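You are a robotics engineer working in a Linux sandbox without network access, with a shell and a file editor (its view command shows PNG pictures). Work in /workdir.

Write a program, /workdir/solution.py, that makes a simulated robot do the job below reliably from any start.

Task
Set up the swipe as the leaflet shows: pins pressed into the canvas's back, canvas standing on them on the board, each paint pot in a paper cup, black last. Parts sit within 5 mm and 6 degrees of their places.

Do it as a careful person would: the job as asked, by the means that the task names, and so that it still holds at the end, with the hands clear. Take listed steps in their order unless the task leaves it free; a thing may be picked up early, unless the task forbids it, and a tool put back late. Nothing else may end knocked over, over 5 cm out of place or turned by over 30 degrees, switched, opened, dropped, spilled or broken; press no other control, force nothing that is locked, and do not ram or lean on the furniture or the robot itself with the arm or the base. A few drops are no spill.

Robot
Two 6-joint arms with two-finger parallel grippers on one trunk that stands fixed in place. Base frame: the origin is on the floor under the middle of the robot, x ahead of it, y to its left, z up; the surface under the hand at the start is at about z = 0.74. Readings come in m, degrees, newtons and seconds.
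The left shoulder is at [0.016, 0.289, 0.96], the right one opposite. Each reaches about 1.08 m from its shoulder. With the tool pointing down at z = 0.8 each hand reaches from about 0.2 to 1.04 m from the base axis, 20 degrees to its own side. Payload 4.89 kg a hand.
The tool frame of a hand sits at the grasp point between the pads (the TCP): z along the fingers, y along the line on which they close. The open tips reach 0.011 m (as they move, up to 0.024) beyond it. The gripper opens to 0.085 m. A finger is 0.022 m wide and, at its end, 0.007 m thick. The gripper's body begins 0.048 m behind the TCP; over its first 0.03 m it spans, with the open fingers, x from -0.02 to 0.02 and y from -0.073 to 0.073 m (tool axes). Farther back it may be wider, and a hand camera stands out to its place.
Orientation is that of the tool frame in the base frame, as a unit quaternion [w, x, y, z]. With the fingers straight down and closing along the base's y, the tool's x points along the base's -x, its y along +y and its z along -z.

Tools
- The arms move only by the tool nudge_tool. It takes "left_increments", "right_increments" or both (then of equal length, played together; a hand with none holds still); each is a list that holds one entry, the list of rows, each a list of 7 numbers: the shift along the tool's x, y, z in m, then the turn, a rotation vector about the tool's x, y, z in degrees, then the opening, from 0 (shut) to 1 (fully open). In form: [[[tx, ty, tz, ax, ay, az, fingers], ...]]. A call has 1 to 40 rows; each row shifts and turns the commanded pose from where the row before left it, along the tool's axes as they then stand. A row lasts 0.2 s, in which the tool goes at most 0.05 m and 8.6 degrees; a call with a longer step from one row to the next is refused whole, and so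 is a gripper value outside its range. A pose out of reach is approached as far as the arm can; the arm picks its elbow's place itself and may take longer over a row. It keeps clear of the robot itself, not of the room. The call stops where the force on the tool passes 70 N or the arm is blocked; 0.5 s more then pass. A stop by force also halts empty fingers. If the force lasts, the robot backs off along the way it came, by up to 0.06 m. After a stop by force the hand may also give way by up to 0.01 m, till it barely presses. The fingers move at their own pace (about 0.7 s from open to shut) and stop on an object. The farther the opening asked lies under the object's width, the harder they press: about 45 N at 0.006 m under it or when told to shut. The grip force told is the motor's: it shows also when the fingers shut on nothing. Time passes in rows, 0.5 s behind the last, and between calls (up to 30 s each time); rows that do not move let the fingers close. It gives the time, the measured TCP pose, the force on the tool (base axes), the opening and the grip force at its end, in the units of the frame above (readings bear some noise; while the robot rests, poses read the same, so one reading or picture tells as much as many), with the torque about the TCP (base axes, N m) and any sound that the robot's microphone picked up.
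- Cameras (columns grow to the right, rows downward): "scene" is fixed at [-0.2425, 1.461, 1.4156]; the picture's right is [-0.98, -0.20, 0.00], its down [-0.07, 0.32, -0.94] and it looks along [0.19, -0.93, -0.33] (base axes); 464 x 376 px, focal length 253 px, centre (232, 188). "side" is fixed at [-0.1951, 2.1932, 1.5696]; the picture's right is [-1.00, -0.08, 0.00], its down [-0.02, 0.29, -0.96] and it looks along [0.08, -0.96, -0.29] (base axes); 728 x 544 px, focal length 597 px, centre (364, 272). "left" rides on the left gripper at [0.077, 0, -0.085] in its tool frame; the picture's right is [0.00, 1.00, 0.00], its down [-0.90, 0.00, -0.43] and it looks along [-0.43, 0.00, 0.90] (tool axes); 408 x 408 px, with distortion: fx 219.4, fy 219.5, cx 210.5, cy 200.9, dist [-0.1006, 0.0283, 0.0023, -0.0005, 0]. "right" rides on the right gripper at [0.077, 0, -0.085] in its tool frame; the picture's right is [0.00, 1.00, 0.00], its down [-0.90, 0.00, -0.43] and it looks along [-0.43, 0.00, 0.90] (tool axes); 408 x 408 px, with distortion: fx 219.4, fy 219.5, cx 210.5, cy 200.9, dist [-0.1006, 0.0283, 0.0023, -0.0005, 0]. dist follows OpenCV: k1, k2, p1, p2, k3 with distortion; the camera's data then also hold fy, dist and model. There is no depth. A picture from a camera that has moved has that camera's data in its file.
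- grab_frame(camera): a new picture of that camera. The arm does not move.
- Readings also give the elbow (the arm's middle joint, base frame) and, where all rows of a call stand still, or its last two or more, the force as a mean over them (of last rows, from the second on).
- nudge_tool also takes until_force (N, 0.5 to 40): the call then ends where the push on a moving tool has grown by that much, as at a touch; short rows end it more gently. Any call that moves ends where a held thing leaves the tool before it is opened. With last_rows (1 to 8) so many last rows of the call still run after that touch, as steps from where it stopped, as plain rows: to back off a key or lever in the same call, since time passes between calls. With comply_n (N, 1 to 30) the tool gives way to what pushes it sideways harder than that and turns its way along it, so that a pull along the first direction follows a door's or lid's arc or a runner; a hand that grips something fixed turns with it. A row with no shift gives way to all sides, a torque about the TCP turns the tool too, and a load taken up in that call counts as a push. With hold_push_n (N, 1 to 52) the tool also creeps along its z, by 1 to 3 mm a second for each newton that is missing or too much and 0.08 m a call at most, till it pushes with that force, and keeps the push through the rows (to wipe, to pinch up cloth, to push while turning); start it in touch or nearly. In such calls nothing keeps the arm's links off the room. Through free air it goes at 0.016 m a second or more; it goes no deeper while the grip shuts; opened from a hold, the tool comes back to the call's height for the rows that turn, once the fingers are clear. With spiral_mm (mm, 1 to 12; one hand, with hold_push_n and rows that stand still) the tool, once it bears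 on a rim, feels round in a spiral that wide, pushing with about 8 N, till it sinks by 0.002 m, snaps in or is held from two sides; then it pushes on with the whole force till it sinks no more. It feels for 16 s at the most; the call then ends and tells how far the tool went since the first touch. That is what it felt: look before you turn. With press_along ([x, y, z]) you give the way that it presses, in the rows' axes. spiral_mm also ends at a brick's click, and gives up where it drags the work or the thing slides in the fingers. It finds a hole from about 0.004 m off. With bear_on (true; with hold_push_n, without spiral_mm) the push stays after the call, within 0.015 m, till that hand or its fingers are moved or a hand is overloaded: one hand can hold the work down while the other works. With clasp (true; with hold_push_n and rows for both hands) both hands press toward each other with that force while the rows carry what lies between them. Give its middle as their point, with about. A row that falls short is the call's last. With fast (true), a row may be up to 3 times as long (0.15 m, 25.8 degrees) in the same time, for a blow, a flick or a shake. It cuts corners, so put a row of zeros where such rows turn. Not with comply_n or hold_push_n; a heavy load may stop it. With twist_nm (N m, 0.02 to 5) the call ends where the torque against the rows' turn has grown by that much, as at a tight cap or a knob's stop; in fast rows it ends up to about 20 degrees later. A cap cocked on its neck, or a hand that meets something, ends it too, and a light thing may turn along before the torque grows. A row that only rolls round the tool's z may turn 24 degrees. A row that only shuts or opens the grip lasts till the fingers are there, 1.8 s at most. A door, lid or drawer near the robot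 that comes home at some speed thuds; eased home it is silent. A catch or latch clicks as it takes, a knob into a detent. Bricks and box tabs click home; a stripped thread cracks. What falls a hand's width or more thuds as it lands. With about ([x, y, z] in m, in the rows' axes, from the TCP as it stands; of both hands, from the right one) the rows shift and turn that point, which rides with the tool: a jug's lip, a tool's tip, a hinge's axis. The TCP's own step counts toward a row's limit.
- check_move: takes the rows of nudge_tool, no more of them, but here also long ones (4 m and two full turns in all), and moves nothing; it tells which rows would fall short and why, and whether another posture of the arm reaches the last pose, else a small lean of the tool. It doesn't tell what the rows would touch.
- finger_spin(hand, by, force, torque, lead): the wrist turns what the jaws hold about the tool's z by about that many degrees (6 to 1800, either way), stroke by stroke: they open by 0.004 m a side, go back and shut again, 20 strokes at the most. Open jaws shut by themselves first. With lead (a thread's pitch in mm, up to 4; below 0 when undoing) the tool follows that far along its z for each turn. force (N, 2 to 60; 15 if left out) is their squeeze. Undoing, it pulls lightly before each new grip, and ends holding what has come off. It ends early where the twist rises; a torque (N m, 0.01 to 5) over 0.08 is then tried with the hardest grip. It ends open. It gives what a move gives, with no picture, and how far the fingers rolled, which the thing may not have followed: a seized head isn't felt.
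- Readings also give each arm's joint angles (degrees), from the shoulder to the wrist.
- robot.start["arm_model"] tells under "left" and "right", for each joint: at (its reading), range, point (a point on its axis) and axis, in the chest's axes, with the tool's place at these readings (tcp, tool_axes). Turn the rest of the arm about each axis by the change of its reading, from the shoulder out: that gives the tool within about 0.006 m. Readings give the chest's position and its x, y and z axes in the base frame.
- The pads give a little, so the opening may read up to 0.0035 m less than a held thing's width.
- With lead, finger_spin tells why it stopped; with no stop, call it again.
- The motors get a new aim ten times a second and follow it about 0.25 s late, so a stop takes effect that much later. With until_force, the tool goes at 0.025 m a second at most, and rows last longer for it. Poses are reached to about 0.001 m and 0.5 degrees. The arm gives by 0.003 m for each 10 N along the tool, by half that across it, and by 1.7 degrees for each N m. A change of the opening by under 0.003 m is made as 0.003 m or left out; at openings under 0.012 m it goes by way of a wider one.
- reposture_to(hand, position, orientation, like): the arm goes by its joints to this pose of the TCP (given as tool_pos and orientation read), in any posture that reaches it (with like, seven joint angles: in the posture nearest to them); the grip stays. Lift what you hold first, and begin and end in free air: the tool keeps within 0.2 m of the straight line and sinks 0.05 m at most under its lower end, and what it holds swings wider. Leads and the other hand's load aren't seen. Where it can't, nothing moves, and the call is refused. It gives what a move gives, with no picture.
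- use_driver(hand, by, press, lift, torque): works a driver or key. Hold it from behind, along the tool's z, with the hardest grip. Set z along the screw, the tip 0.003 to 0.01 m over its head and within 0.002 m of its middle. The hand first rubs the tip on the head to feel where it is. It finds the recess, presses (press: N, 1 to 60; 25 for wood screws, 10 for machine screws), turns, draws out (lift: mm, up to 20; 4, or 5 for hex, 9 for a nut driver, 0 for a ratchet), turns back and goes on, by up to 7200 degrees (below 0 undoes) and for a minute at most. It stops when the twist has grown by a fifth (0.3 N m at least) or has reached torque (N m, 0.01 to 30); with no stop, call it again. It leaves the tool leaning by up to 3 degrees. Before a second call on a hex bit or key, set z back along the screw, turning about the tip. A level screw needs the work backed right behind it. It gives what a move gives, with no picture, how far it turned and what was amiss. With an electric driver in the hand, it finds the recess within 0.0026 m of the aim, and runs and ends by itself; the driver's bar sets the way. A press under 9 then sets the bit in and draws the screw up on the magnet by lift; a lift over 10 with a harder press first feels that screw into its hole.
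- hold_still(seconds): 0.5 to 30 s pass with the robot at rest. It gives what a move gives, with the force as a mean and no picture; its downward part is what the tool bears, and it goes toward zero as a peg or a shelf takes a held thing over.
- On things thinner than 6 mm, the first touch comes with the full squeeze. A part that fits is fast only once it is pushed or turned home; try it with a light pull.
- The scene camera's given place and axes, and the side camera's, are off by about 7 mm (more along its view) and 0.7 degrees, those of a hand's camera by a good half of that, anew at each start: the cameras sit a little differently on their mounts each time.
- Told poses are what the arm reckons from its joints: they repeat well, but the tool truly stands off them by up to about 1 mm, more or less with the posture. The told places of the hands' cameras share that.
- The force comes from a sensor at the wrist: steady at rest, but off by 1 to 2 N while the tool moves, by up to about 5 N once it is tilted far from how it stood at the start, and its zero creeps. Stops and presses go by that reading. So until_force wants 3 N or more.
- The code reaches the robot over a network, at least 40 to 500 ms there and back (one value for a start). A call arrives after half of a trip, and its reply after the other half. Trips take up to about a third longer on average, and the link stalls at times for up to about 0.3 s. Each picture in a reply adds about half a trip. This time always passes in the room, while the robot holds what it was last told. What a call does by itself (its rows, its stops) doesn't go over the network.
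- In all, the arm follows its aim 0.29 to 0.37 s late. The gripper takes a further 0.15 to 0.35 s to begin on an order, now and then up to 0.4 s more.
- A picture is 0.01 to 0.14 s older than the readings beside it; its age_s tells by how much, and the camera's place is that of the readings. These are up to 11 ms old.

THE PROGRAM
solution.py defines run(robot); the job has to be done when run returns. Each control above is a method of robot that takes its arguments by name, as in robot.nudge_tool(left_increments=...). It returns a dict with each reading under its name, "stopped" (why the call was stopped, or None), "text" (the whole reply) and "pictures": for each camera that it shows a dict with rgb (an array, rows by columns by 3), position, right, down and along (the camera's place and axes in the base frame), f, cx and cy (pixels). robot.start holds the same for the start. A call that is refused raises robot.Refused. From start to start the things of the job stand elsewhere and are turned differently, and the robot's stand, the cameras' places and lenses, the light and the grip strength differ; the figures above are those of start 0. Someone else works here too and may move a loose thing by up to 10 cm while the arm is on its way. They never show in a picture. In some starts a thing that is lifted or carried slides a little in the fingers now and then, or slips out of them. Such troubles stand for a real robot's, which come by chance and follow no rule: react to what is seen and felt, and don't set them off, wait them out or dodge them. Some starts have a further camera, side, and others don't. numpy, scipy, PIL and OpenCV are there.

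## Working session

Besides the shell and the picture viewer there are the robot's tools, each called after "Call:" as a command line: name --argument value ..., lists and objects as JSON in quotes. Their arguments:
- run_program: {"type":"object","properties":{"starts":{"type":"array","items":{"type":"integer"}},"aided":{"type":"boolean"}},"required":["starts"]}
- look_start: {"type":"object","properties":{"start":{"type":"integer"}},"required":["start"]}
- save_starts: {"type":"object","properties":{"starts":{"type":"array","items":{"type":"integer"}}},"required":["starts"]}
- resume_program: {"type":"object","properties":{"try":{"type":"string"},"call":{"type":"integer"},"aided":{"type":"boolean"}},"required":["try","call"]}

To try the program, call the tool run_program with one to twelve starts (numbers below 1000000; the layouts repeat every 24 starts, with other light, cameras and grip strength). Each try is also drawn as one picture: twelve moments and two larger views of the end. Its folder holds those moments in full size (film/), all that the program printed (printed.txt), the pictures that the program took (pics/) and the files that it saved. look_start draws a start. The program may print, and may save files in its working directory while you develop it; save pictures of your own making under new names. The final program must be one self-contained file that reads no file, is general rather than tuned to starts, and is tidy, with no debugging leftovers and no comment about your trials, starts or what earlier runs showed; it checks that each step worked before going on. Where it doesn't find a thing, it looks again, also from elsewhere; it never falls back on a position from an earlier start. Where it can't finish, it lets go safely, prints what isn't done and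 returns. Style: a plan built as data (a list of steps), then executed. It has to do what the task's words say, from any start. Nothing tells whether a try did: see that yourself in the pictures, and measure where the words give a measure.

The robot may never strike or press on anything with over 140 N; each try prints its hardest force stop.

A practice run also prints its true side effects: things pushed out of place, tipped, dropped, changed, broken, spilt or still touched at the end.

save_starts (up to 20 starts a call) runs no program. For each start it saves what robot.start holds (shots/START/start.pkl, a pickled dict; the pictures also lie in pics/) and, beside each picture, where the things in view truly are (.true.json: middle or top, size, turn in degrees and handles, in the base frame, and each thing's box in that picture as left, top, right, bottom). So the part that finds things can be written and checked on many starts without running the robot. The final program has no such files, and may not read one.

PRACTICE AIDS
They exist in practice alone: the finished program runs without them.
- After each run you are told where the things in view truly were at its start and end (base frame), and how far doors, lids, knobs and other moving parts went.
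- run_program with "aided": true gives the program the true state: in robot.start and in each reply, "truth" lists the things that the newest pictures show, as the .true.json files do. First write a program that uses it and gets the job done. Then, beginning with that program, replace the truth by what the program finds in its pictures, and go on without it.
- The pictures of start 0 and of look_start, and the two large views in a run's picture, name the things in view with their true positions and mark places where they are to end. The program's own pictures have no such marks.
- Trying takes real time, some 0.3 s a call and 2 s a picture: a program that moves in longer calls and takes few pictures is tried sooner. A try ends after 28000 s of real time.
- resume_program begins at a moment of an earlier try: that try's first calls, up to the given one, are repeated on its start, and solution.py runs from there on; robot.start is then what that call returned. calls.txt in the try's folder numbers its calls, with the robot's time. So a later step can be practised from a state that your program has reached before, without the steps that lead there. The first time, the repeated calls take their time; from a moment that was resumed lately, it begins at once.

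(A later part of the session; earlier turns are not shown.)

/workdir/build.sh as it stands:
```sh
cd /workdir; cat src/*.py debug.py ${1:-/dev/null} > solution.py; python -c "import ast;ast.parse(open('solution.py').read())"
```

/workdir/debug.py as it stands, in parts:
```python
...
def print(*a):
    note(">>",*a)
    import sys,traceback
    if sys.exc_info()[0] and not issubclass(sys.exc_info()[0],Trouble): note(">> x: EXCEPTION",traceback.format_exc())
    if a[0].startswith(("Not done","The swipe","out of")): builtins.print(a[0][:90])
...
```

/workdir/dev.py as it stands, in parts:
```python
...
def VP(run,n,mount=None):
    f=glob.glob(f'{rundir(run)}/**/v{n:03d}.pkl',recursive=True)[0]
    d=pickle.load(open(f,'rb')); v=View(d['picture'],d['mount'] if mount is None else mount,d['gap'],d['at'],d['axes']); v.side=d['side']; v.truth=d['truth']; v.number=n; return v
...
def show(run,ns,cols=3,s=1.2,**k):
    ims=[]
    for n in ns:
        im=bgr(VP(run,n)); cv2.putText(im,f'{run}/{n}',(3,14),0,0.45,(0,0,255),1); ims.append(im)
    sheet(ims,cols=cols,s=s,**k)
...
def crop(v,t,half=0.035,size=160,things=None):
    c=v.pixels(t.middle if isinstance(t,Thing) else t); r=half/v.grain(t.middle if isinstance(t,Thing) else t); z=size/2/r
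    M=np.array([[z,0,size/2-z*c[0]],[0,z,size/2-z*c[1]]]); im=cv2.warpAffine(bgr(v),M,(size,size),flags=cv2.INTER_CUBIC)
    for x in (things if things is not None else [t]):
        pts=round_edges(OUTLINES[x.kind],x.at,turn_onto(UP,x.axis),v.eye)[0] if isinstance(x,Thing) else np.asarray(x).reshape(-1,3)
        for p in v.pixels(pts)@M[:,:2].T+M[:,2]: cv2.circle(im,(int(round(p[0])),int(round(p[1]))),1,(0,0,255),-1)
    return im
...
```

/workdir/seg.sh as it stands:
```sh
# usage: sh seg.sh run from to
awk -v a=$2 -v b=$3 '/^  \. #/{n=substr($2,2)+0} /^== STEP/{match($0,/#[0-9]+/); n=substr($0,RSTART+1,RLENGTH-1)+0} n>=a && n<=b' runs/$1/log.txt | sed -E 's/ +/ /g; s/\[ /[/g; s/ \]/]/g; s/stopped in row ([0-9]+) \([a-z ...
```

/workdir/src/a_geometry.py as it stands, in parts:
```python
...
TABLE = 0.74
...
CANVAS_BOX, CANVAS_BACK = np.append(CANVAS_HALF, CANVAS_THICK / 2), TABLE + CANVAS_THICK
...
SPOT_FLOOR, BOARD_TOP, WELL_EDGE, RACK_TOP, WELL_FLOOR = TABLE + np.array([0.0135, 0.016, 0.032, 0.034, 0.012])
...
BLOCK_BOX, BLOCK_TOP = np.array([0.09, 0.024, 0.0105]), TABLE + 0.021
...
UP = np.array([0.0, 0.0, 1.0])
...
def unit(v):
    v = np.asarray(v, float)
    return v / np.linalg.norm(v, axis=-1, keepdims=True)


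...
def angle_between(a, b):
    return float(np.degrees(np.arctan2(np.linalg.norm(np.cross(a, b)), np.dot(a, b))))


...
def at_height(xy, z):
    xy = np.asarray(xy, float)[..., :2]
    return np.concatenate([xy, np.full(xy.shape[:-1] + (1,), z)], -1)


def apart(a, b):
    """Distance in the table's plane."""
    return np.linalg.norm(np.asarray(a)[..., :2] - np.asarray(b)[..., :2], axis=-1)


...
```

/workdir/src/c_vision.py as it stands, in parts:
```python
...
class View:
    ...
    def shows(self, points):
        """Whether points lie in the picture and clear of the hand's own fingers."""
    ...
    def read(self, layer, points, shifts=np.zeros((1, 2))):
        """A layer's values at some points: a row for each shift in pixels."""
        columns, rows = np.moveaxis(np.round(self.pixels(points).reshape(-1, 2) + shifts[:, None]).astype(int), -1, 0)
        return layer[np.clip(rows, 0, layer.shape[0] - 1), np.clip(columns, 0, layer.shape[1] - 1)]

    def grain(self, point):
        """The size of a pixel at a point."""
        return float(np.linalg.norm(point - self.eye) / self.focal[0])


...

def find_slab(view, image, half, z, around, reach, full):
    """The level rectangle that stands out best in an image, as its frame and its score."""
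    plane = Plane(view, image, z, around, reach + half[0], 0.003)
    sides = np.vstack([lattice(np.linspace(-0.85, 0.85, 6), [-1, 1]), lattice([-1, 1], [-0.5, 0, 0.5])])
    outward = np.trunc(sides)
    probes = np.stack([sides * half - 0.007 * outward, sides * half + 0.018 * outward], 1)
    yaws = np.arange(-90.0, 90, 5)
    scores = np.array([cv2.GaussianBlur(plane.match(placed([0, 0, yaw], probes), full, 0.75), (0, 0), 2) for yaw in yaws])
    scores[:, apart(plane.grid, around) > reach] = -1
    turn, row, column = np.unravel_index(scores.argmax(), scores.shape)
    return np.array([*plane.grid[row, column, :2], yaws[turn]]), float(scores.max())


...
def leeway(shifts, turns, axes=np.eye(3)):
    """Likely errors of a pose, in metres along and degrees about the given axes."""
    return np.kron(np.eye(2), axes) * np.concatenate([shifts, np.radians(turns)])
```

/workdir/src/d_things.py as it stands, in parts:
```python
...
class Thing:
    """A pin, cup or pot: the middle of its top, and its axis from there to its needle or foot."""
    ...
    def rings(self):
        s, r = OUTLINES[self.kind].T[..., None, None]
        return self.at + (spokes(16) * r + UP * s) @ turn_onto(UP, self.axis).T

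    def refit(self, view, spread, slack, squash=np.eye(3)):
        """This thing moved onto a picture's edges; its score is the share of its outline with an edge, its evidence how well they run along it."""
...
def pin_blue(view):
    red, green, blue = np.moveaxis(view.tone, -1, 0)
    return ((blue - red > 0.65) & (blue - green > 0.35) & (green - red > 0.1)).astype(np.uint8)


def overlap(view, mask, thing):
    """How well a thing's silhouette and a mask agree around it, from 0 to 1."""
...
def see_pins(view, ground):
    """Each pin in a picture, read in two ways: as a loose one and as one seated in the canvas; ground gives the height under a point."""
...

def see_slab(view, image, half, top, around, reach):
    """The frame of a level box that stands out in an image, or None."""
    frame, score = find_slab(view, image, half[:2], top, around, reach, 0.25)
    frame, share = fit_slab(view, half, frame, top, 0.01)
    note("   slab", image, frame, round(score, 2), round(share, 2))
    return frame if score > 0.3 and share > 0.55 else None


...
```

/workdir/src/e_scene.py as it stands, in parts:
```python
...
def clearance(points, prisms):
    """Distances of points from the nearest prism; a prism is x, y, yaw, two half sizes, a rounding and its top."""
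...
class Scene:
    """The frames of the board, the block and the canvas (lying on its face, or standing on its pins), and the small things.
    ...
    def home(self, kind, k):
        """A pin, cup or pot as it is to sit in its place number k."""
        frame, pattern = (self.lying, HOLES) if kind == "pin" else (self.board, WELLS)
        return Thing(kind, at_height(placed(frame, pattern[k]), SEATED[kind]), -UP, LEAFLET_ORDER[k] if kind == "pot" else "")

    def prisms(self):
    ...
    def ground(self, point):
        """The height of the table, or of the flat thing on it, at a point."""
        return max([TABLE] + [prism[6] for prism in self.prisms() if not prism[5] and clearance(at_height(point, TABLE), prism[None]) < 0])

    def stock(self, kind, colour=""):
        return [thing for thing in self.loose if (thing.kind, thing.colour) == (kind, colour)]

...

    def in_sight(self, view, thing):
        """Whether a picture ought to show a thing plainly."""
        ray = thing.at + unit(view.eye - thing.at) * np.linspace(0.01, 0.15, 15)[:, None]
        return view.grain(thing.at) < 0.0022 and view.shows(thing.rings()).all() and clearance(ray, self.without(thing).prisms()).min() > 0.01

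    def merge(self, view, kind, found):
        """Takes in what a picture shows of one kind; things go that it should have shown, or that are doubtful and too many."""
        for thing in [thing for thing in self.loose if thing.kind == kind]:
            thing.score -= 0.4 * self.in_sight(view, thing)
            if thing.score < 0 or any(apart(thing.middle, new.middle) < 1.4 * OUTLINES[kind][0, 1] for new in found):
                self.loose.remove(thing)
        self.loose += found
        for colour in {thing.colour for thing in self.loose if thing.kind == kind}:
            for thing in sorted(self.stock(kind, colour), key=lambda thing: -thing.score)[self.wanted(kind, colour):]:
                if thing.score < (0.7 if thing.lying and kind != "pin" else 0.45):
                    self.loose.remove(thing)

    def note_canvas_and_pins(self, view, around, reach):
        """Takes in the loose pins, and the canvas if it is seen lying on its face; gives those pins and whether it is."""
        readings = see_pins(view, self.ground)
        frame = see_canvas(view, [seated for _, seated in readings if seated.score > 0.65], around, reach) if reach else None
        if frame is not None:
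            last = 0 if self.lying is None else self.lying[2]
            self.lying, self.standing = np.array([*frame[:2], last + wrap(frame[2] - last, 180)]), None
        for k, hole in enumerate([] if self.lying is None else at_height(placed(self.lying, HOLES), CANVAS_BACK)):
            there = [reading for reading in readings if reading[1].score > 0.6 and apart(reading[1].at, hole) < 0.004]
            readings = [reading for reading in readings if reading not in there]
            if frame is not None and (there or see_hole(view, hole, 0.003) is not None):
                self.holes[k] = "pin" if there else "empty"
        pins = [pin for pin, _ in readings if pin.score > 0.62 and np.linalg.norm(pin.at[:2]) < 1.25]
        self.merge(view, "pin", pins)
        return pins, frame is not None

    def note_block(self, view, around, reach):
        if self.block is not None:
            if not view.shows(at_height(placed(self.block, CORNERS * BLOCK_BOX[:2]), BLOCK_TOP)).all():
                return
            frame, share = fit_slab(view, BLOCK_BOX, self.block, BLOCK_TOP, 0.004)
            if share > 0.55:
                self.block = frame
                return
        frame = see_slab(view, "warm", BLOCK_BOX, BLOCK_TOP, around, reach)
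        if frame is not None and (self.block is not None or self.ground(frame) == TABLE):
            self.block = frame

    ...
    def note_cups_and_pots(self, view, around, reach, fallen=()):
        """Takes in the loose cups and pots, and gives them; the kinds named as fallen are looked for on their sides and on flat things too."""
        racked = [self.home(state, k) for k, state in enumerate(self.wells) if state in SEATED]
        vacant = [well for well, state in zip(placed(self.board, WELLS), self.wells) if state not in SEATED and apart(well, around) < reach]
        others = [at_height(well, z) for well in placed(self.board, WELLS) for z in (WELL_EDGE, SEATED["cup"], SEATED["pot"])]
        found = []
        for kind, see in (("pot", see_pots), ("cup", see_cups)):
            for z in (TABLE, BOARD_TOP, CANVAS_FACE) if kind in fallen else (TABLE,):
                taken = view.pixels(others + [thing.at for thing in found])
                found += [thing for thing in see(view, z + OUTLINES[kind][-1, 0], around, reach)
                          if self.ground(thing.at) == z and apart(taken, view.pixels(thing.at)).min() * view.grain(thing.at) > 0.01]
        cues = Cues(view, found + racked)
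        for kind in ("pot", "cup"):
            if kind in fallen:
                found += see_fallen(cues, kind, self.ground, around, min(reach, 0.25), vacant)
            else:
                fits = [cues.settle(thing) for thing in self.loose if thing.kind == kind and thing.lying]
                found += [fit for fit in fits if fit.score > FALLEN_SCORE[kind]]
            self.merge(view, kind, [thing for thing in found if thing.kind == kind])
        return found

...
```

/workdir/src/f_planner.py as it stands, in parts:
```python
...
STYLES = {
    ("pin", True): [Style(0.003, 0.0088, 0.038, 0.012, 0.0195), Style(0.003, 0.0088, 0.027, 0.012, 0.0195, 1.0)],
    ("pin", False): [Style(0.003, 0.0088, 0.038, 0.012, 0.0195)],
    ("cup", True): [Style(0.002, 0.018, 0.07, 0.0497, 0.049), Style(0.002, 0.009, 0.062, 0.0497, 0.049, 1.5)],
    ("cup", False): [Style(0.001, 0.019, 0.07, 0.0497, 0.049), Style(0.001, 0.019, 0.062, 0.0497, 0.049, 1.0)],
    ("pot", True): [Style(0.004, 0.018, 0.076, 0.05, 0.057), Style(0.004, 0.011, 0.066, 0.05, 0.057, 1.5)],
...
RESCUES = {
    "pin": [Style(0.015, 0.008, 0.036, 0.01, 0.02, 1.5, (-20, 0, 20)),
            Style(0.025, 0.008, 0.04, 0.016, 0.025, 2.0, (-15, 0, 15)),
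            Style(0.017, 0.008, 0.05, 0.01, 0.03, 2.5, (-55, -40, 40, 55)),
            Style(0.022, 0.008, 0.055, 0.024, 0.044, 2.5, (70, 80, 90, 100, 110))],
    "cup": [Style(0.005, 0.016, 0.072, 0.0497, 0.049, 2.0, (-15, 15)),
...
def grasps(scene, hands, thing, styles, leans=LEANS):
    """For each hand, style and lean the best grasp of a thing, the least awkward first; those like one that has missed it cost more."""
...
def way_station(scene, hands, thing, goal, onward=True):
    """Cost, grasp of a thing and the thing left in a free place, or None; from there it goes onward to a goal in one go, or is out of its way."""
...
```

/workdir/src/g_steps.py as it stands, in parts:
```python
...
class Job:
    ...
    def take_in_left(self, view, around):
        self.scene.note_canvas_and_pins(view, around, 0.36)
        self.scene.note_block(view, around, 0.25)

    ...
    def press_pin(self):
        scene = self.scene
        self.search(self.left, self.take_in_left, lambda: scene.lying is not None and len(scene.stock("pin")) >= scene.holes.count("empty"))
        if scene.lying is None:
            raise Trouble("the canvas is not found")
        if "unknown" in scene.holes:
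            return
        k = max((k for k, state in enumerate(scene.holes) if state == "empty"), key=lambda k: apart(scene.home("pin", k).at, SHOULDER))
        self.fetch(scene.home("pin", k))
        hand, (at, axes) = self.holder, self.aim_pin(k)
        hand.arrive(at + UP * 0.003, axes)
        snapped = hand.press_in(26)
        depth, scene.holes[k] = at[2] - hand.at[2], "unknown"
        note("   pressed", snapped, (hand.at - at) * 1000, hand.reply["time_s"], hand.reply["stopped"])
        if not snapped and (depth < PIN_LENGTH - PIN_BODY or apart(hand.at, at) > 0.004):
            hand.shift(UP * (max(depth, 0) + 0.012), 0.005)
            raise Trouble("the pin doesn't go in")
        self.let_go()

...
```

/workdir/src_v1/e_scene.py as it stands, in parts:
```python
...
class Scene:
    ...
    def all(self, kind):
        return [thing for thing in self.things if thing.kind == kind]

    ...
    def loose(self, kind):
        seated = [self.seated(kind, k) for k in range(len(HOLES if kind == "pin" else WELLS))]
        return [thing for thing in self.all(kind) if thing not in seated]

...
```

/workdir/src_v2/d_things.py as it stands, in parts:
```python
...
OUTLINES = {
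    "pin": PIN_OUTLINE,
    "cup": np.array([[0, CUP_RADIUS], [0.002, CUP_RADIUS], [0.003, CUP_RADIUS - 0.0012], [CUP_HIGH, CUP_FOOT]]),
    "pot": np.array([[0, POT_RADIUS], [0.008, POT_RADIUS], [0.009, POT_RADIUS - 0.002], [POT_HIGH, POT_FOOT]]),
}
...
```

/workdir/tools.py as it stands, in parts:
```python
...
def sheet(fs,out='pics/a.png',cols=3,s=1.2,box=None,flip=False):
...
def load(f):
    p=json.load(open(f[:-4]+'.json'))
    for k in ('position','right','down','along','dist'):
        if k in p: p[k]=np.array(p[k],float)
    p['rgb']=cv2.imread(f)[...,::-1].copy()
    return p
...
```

View /workdir/pics/a.png

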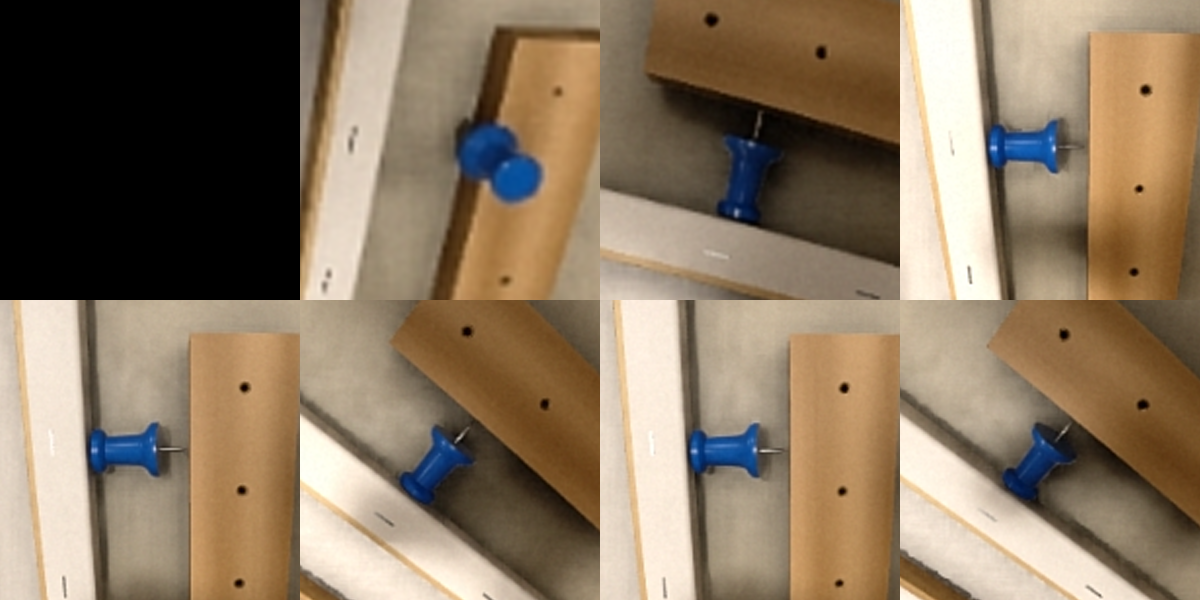

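```bash
cd /workdir && cat > t4.py <<'E'
from dev import *
st=pickle.load(open('runs/025_start20/s102.pkl','rb'))
sc=Scene(); vars(sc).update(st['scene']); sc.loose=[Thing(**t) for t in st['scene']['loose']]
class H: 
    def __init__(s,side): s.side=side
hands=[H('left'),H('right')]
for t in sc.loose: print(t.kind,t.at,t.axis,round(t.score,2))
ims=[]
for n in (10,29,30,31,32,33):
    v=VP('025_start20',n)
    for pin,seated in see_pins(v,sc.ground):
        if apart(pin.middle,[0.814,0.34])<0.06:
            m=cv2.morphologyEx(pin_blue(v), cv2.MORPH_CLOSE, np.ones((3, 3)))
            tr=Thing('pin',np.array([0.814,0.3174,0.7502]),unit([0,0.996,0.087])).refit(v,leeway([0.004, 0.004, 0], [0, 0, 15]), 0.004)
            raw=pin.refit(v,leeway([0.0001]*3,[0,0,0]),0.001)
            print(n,pin.at,pin.axis,round(pin.score,2),'share',round(raw.score,2),'ev',round(raw.evidence,2),'ov',round(overlap(v,m,pin),2),'| true',tr.at,round(tr.score,2),round(tr.evidence,2),round(overlap(v,m,tr),2))
            ims.append(crop(v,pin,0.035,200)); v.rgb=np.repeat(m[...,None]*255.,3,2); ims.append(crop(v,tr,0.035,200))
sheet(ims,cols=6,s=1)
pin=Thing('pin',np.array([0.814,0.3174,0.7502]),unit([0,0.996,0.087]))
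ghosts=sc.loose[:3]
for name,l in (('ghosts',ghosts+[pin]),('clean',[pin])):
    sc.loose=l; g=grasps(sc,hands,pin,STYLES['pin',True]+RESCUES['pin']); w=way_station(sc,hands,pin,sc.home('pin',1))
    print(name,len(g),[(x.style.station,round(x.cost,1),round(angle_between(x.axes[:,2],-UP))) for x in g[:6]],w and w[0])
E
python t4.py
```

```text
pin [0.8327 0.3876 0.7502] [-0.5649 -0.8205  0.0872] 0.73
pin [0.8169 0.3599 0.74  ] [0. 0. 1.] 0.77
pin [0.8157 0.3574 0.7502] [ 0.6777 -0.7302  0.0872] 0.66
pin [0.815  0.3165 0.7502] [-0.0569  0.9946  0.0872] 0.75
10 [0.8327 0.3876 0.7502] [-0.5649 -0.8205  0.0872] 0.73 share 0.56 ev 0.59 ov 0.84 | true [0.8146 0.321  0.7502] 0.44 0.14 0.06
29 [0.8139 0.3472 0.7502] [ 0.0293 -0.9958  0.0872] 0.77 share 0.81 ev 0.66 ov 0.74 | true [0.8145 0.3167 0.7502] 0.81 0.61 0.74
30 [0.8152 0.3461 0.7502] [-0.0527 -0.9948  0.0872] 0.78 share 0.7 ev 0.69 ov 0.8 | true [0.8138 0.316  0.7502] 0.73 0.71 0.79
31 [0.815  0.3165 0.7502] [-0.0569  0.9946  0.0872] 0.75 share 0.76 ev 0.61 ov 0.73 | true [0.815  0.3165 0.7502] 0.79 0.61 0.72
32 [0.814  0.3174 0.7502] [-0.0037  0.9962  0.0872] 0.78 share 0.77 ev 0.74 ov 0.78 | true [0.814  0.3174 0.7502] 0.78 0.73 0.78
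33 [0.8144 0.3201 0.7502] [-0.0113  0.9961  0.0872] 0.78 share 0.79 ev 0.52 ov 0.78 | true [0.8146 0.3165 0.7502] 0.73 0.61 0.72
ghosts 0 [] None
clean 68 [(0.025, np.float64(3.2), 0), (0.025, np.float64(3.2), 0), (0.025, np.float64(3.3), 5), (0.025, np.float64(3.3), 5), (0.025, np.float64(3.4), 5), (0.025, np.float64(3.4), 5)] 7.043853586262825
```

View /workdir/pics/a.png

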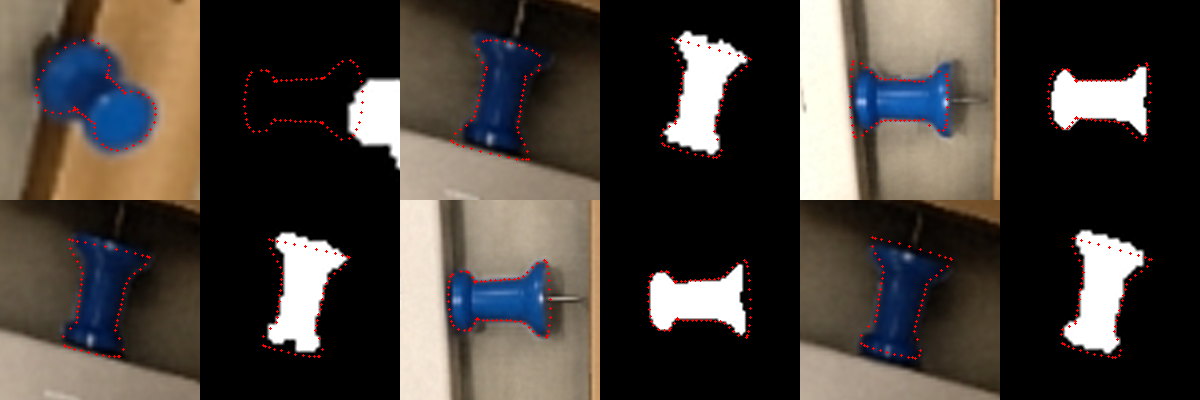

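```bash
cd /workdir && cat > pinrev.py <<'E'
from dev import *
cv2.setNumThreads(1)
from multiprocessing import Pool
def one(f):
    run=f.split('/')[1]; n=int(f[-7:-4]); v=VP(run,n); out=[]
    if not v.truth or v.gap<0.06 or not v.mount.any(): return out
    T=[t for t in v.truth if 'push pin' in t['name'] and 80<t['tilt']<110 and t['centre'][2]<0.756]
    if not T: return out
    m=cv2.morphologyEx(pin_blue(v), cv2.MORPH_CLOSE, np.ones((3, 3)))
    for pin,seated in see_pins(v,lambda p:TABLE):
        if pin.score<0.62 or not pin.lying: continue
        t=min(T,key=lambda t:apart(t['centre'],pin.middle))
        if apart(t['centre'],pin.middle)>0.012: continue
        out.append(dict(run=run,n=n,pin=vars(pin),ok=(np.array(t['centre'])-pin.middle)@pin.axis>0,grain=v.grain(pin.at)))
    return out
if __name__=='__main__':
    fs=sorted(f for f in glob.glob('runs/0*/v*.pkl') if int(f[5:8])>=14 and int(f[-7:-4])<50); print(len(fs))
    with Pool(2) as p: res=sum(p.map(one,fs,8),[])
    pickle.dump(res,open('pinrev.pkl','wb'))
    for lo,hi in ((0,0.0013),(0.0013,0.0018),(0.0018,0.004)):
        R=[r for r in res if lo<r['grain']<=hi]; print(lo,hi,len(R),sum(not r['ok'] for r in R))
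    print([(r['run'],r['n']) for r in res if not r['ok'] and r['grain']<0.0013])
E
time python pinrev.py
```

```text
2234
0 0.0013 272 2
0.0013 0.0018 310 22
0.0018 0.004 339 4
[('025_start16', 23), ('025_start20', 30)]
real	3m15.728s
user	4m38.391s
sys	0m4.727s
```

```bash
cd /workdir && sh seg.sh 025_start17 22 50 150 | cut -c1-150; sh seg.sh 025_start18 294 312 150 | grep -v "^ \. "; sh seg.sh 025_start28 280 298 150 | grep -v "^ \. "
```

```text
 . #23 67.1 l [0.9282 0.4416 0.884] e[0.4 0.9 0.1] F[-0.4 -0.1 -0.1] g0.0851 0.0 
 look v011 left
 slab warm [0.8751 0.3928 -70.7694] 0.19 0.38
 plan pin [0.9013 0.4554 0.7502] [0.0731 -0.9935 0.0872] 0.91
 ('left', 0.038, 3.9, 50) None
 . #25 75.7 l [0.9014 0.4637 0.8055] e[0.6 1. 0.2] F[0. 0.7 -0.3] g0.0374 0.0 
 look v012 left
 hover pin [0.3522 -0.383 0.] 0.7991679310742063 0.8 0.77
 . #27 77.3 l [0.9017 0.4619 0.8054] e[1.1 0.6 0.3] F[0.4 0.6 -1.] g0.0374 0.1 
 . #28 79.4 l [0.9014 0.4618 0.784] e[0.8 0.5 19.] F[0.2 0.4 0.3] g0.0381 0.0 @7 the force on the too
 . #29 80.5 l [0.9014 0.4618 0.784] e[0. 0. 17.5] F[0.1 0.4 0.3] g0.0381 0.1 @3 the force on the too
>> pin 1 pressed into the canvas: the fingers met something on their way to the pin
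 . #30 82.3 l [0.9012 0.4616 0.8238] e[-0.2 -0.2 -0.2] F[0.3 1. -1.3] g0.0374 0.0 
 . #31 89.1 l [0.797 0.3007 0.9685] e[-0.6 -1.1 -1.6] F[0.4 0. -0.3] g0.0851 0.1 
 look v013 left
 slab warm [0.8617 0.085 -89.8202] 0.54 0.61
 holes [0.7925 0.322 7.3689] ['empty', 'empty', 'empty', 'empty'] [(array([0.9212, 0.1939]), 0.75), (array([0.9135, 0.5151]), 0.78), (array([0.9777, 0
== STEP pin 1 pressed into the canvas #32 real 105 cpu 10
 . #33 96.6 l [0.9194 0.4719 0.8818] e[-1.1 -0.8 0.1] F[0.4 -0.4 -0.3] g0.0851 0.1 
 look v014 left
 slab warm [0.834 0.4511 1.7983] 0.25 0.56
 plan pin [0.9012 0.4552 0.7502] [0.0796 -0.993 0.0872] 0.84
 ('left', 0.027, 6.1, 50) None
 . #35 102.2 l [0.9004 0.4621 0.8054] e[-0.2 -0.3 0.1] F[0. 0.7 -0.8] g0.0269 0.1 
 look v015 left
 hover pin [0.5963 -0.1493 0.] 1.256860871058014 0.81 0.77
 . #37 103.9 l [0.9014 0.4623 0.8052] e[-0.2 -0.2 -0.] F[-0.6 0.4 -1.1] g0.0269 0.1 
 . #38 105.8 l [0.9012 0.4623 0.785] e[-0.4 -0.2 19.7] F[-0.4 0.7 0.6] g0.0269 0.4 @6 the force on the too
 . #39 107.0 l [0.9012 0.4623 0.785] e[0. 0. 18.5] F[0.1 0.5 0.7] g0.0269 0.5 @3 the force on the too
>> pin 1 pressed into the canvas: the fingers met something on their way to the pin
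 . #40 108.8 l [0.9012 0.4623 0.8248] e[0. 0. -0.2] F[0.4 0.7 -1.5] g0.0269 0.0 
 . #41 115.6 l [0.7984 0.3021 0.9706] e[0.4 0.6 0.5] F[-0.5 0. 0.3] g0.0847 0.2 
 look v016 left
 slab warm [0.7974 0.4464 3.2891] 0.53 0.77
 holes [0.793 0.3221 7.3968] ['empty', 'empty', 'empty', 'empty'] [(array([0.9212, 0.1939]), 0.75), (array([0.9135, 0.5148]), 0.88), (array([0.9778, 0
== STEP pin 1 pressed into the canvas #42 real 135 cpu 13
 . #43 121.4 l [0.9261 0.52 0.8836] e[0.2 0.3 -0.3] F[-0.3 0.2 -0.2] g0.0847 0.1 
 look v017 left
 plan pin [0.9141 0.5147 0.7502] [-0.9416 0.3252 0.0872] 0.81
 None (4.9, 'left', (0,), 5, array([0.8945, 0.5455, 0.7502]), array([0.9416, -0.3252, 0.0872]))
 . #45 125.5 l [0.911 0.5161 0.8062] e[0.5 0.2 -0.] F[0. 0.5 0.1] g0.0385 0.0 
 look v018 left
 hover pin [-0.1293 0.0469 0.] 0.2749906656908167 0.9 0.78
 . #47 128.7 l [0.9109 0.5163 0.766] e[0.4 0.4 -0.3] F[0. 0.2 0.8] g0.0385 0.0 
 . #48 131.0 l [0.9108 0.5163 0.766] e[0.3 0.4 -0.3] F[-0.2 0.5 0.7] g0.0196 26.0 
 . #49 139.6 l [0.8994 0.5444 0.7904] e[1.8 0.6 -0.6] F[0.3 0.5 0.6] g0.0196 25.5 
 look v019 left
 tight [0.2508 0.3718 -0.243] 1.0 0.88 0.0196 25.5
 TRUTH pin prior-true [-0.2 -0.7 0.5] tilt 95 94 seen-true [0. -0.1 0.3] 95
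 look v083 right
 rack {0: 'pot', 4: 'cup', 3: 'cup', 1: 'pot', 2: 'pot'}
== STEP violet pot in its cup #297 real 978 cpu 39
 look v084 right
 plan pot violet [0.8468 -0.534 0.816] [-0. -0. -1.] 1.0
 ('right', 0.074, 1.7, 15) None
 look v085 right
 hover pot [0.8683 0.1252 0.] 7.016709298534876e-15 0.44 -0.04
>> violet pot in its cup: the pot is no longer where it was
 look v086 right
 rack {3: 'cup', 4: 'cup', 1: 'pot', 2: 'pot'}
== STEP violet pot in its cup #303 real 990 cpu 41
 look v087 right
 look v088 right
>> violet pot in its cup: the pot is no longer where it was
 look v089 right
 rack {3: 'cup', 4: 'cup', 1: 'pot', 2: 'pot'}
== STEP violet pot in its cup #309 real 1004 cpu 42
 look v090 right
 plan pot violet [0.9425 -0.5253 0.816] [-0. -0. -1.] 1.0
 ('right', 0.074, 1.8, 15) None
 look v091 right
 hover pot [0.731 -0.2507 0.] 7.016709298534876e-15 0.79 0.78
 look v077 right
 rack {4: 'cup', 3: 'cup', 0: 'pot', 1: 'pot', 2: 'pot'}
== STEP violet pot in its cup #283 real 942 cpu 35
 look v078 right
 plan pot violet [0.8313 -0.561 0.816] [-0. -0. -1.] 0.99
 ('right', 0.074, 1.5, 10) None
 look v079 right
 hover pot [-0.0776 -2.637 0.] 7.016709298534876e-15 0.46 -0.0
>> violet pot in its cup: the pot is no longer where it was
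 look v080 right
 rack {4: 'cup', 3: 'cup', 1: 'pot', 2: 'pot'}
== STEP violet pot in its cup #289 real 954 cpu 36
 look v081 right
 look v082 right
>> violet pot in its cup: the pot is no longer where it was
 look v083 right
 rack {4: 'cup', 3: 'cup', 1: 'pot', 2: 'pot'}
== STEP violet pot in its cup #295 real 968 cpu 38
 look v084 right
 plan pot violet [0.8524 -0.6362 0.816] [-0. -0. -1.] 0.99
 ('right', 0.074, 1.5, 10) None
 look v085 right
 hover pot [0.3311 -0.0021 0.] 7.016709298534876e-15 0.89 0.76
```

```bash
cd /workdir && grep -n "slab" runs/025_start17/log.txt | head -12; python - <<'E'
from dev import *
show('025_start17',[9,10,11,13,14,16],cols=3,s=1.0)
E
for s in runs/025*; do echo $s $(grep slab $s/log.txt | grep warm | head -4 | sed -E 's/.*\] //' | tr '\n' ';'); done
```

```text
31:   slab warm [0.7946 0.4252 0.8936] 0.41 0.45
34:   slab warm [  0.8751   0.3928 -70.7694] 0.19 0.38
47:   slab warm [  0.8617   0.085  -89.8202] 0.54 0.61
52:   slab warm [0.834  0.4511 1.7983] 0.25 0.56
65:   slab warm [0.7974 0.4464 3.2891] 0.53 0.77
runs/025_start16 0.88 0.98;
runs/025_start17 0.41 0.45;0.19 0.38;0.54 0.61;0.25 0.56;
runs/025_start18 0.87 1.0;
runs/025_start20 0.58 1.0;
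runs/025_start21 0.85 1.0;
runs/025_start27 0.85 1.0;
runs/025_start28 0.86 1.0;
runs/025_start29 0.86 1.0;
runs/025_start30 0.88 0.98;
runs/025_start31 0.87 1.0;
```

View /workdir/pics/a.png

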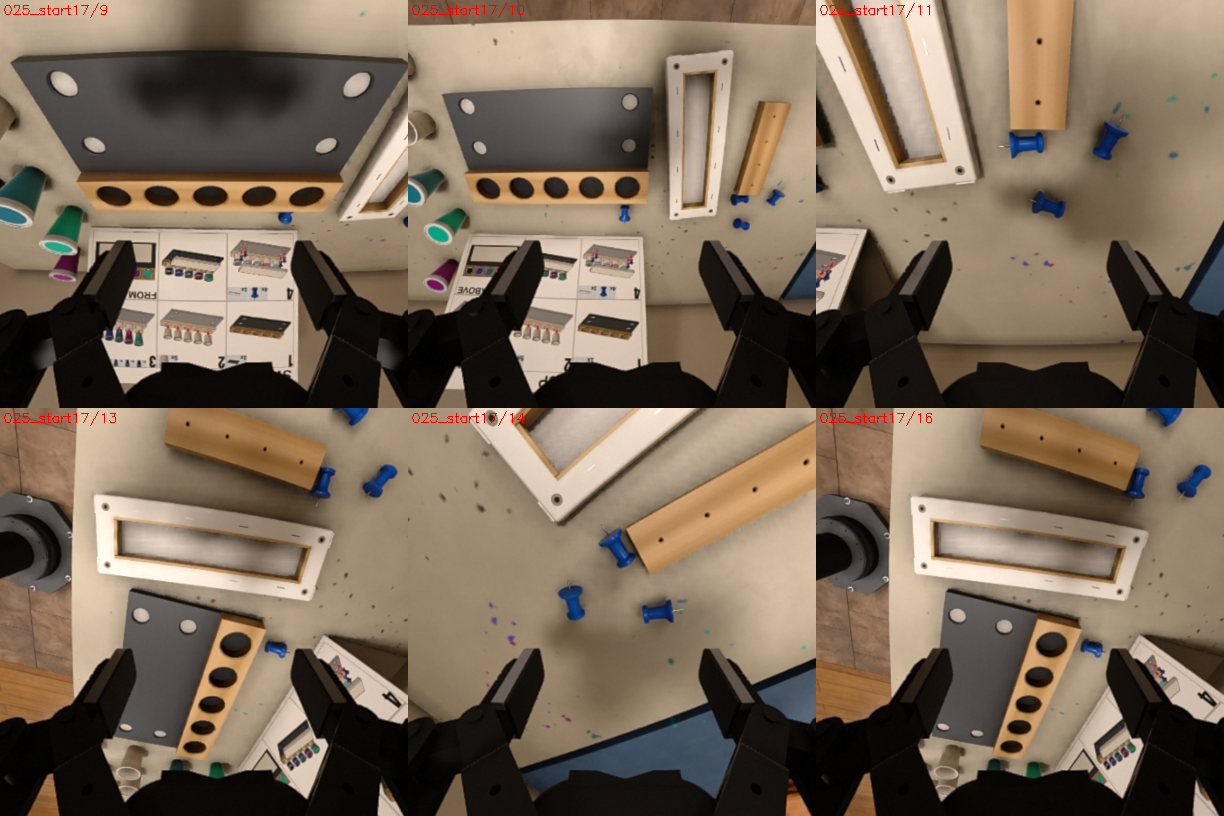

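```bash
cd /workdir && python - <<'E'
def sub(f,a,b,n=1):
    s=open(f).read(); assert s.count(a)==n,(f,a,s.count(a)); open(f,'w').write(s.replace(a,b))
C,D,S,G='src/c_vision.py','src/d_things.py','src/e_scene.py','src/g_steps.py'
sub(C,'''def find_slab(view, image, half, z, around, reach, full):
    """The level rectangle that stands out best in an image, as its frame and its score."""''','''def find_slab(view, image, half, z, around, reach, taken):
    """The level rectangle that stands out best in an image, outside the prisms that are taken, as its frame and its score."""''')
sub(C,'probes), full, 0.75)','probes), 0.25, 0.75)')
sub(C,'scores[:, apart(plane.grid, around) > reach] = -1','scores[:, (apart(plane.grid, around) > reach) | (clearance(at_height(plane.grid, TABLE), taken) < 0.01)] = -1')
sub(D,'def see_slab(view, image, half, top, around, reach):','def see_slab(view, image, half, top, around, reach, taken=np.zeros((0, 7))):')
sub(D,'around, reach, 0.25)\n    frame, share','around, reach, taken)\n    frame, share')
sub(S,'''        frame = see_slab(view, "warm", BLOCK_BOX, BLOCK_TOP, around, reach)
        if frame is not None and (self.block is not None or self.ground(frame) == TABLE):
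''','''        prisms = self.prisms()
        frame = see_slab(view, "warm", BLOCK_BOX, BLOCK_TOP, around, reach, prisms[np.isin(prisms[:, 6], (BOARD_TOP, CANVAS_BACK))])
        if frame is not None:
''')
s=open(S).read()
a=s.index('    def in_sight('); b=s.index('        for colour in {thing.colour')
s=s[:a]+'''    def in_sight(self, view, thing):
        """How surely a picture ought to show a thing, from 0 to 1."""
        if view.grain(thing.at) > 0.0022 or not view.shows(thing.rings()).all():
            return 0.0
        ray = thing.at + unit(view.eye - thing.at) * np.linspace(0.01, 0.15, 15)[:, None]
        return 1.0 if clearance(ray, self.prisms()).min() > 0.005 else 0.35

    def merge(self, view, kind, found, around, reach):
        """Takes in what a picture shows of one kind; things fade that it should have shown, and go if they are doubtful and too many."""
        unseen = [thing for thing in self.loose if thing.kind == kind
                  and all(apart(thing.middle, new.middle) > 1.4 * OUTLINES[kind][0, 1] for new in found)]
        self.loose = [thing for thing in self.loose if thing.kind != kind] + found
        for thing in unseen:
            thing.score -= 0.4 * self.in_sight(view, thing) * (apart(thing.at, around) < reach)
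        self.loose += [thing for thing in unseen if thing.score > 0]
'''+s[b:]
open(S,'w').write(s)
sub(S,'self.merge(view, "pin", pins)','self.merge(view, "pin", pins, around, np.inf)')
sub(S,'[thing for thing in found if thing.kind == kind])\n','[thing for thing in found if thing.kind == kind], around, reach)\n')
sub(G,'self.scene.note_block(view, around, 0.25)','self.scene.note_block(view, around, 0.36)')
sub(G,'''lambda: scene.lying is not None and len(scene.stock("pin")) >= scene.holes.count("empty"))''','''
                    lambda: scene.lying is not None and scene.block is not None and len(scene.stock("pin")) >= scene.holes.count("empty"))''')
sub(G,'self.take_in_left, \n','self.take_in_left,\n')
E
cat > t5.py <<'E'
from dev import *
import dev
def note(*a): print(*a)
dev.note=note
st=pickle.load(open('runs/025_start20/s098.pkl','rb'))
sc=Scene(); vars(sc).update(st['scene']); sc.loose=[Thing(**t) for t in st['scene']['loose']]
for n in (29,30,31):
    v=VP('025_start20',n); sc.note_canvas_and_pins(v,sc.lying,0); print([(t.at[:2],round(t.score,2)) for t in sc.loose])
st=pickle.load(open(sorted(glob.glob('runs/025_start17/s0*.pkl'))[2],'rb'))
for n in (10,11,13,14,16):
    sc=Scene(); vars(sc).update(st['scene']); t=time.time()
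    sc.note_block(VP('025_start17',n),np.array([0.78,0.18]),0.36); print(sc.block,time.time()-t)
E
python t5.py
```

```text
[(array([0.8139, 0.3472]), np.float64(0.77)), (array([0.8327, 0.3876]), np.float64(0.59)), (array([0.8169, 0.3599]), np.float64(0.63)), (array([0.8157, 0.3574]), np.float64(0.52))]
[(array([0.8152, 0.3461]), np.float64(0.78)), (array([0.8327, 0.3876]), np.float64(0.45)), (array([0.8169, 0.3599]), np.float64(0.49))]
[(array([0.815 , 0.3165]), np.float64(0.75))]
   slab warm [0.7956 0.4508 0.4293] 0.84 0.98
[0.7956 0.4508 0.4293] 2.0333306789398193
   slab warm [  0.8754   0.3934 -71.237 ] 0.19 0.33
None 2.055968761444092
   slab warm [0.7966 0.4488 2.1421] 0.5 0.71
[0.7966 0.4488 2.1421] 2.6852123737335205
   slab warm [0.8374 0.4512 1.9079] 0.25 0.49
None 1.903987169265747
   slab warm [0.797  0.4504 3.0667] 0.54 0.61
[0.797  0.4504 3.0667] 2.511676549911499
```

```bash
cd /workdir && echo "DEADLINE=_time.time()+4800" > mode.py; sh build.sh mode.py
```

```text
(no output)
```

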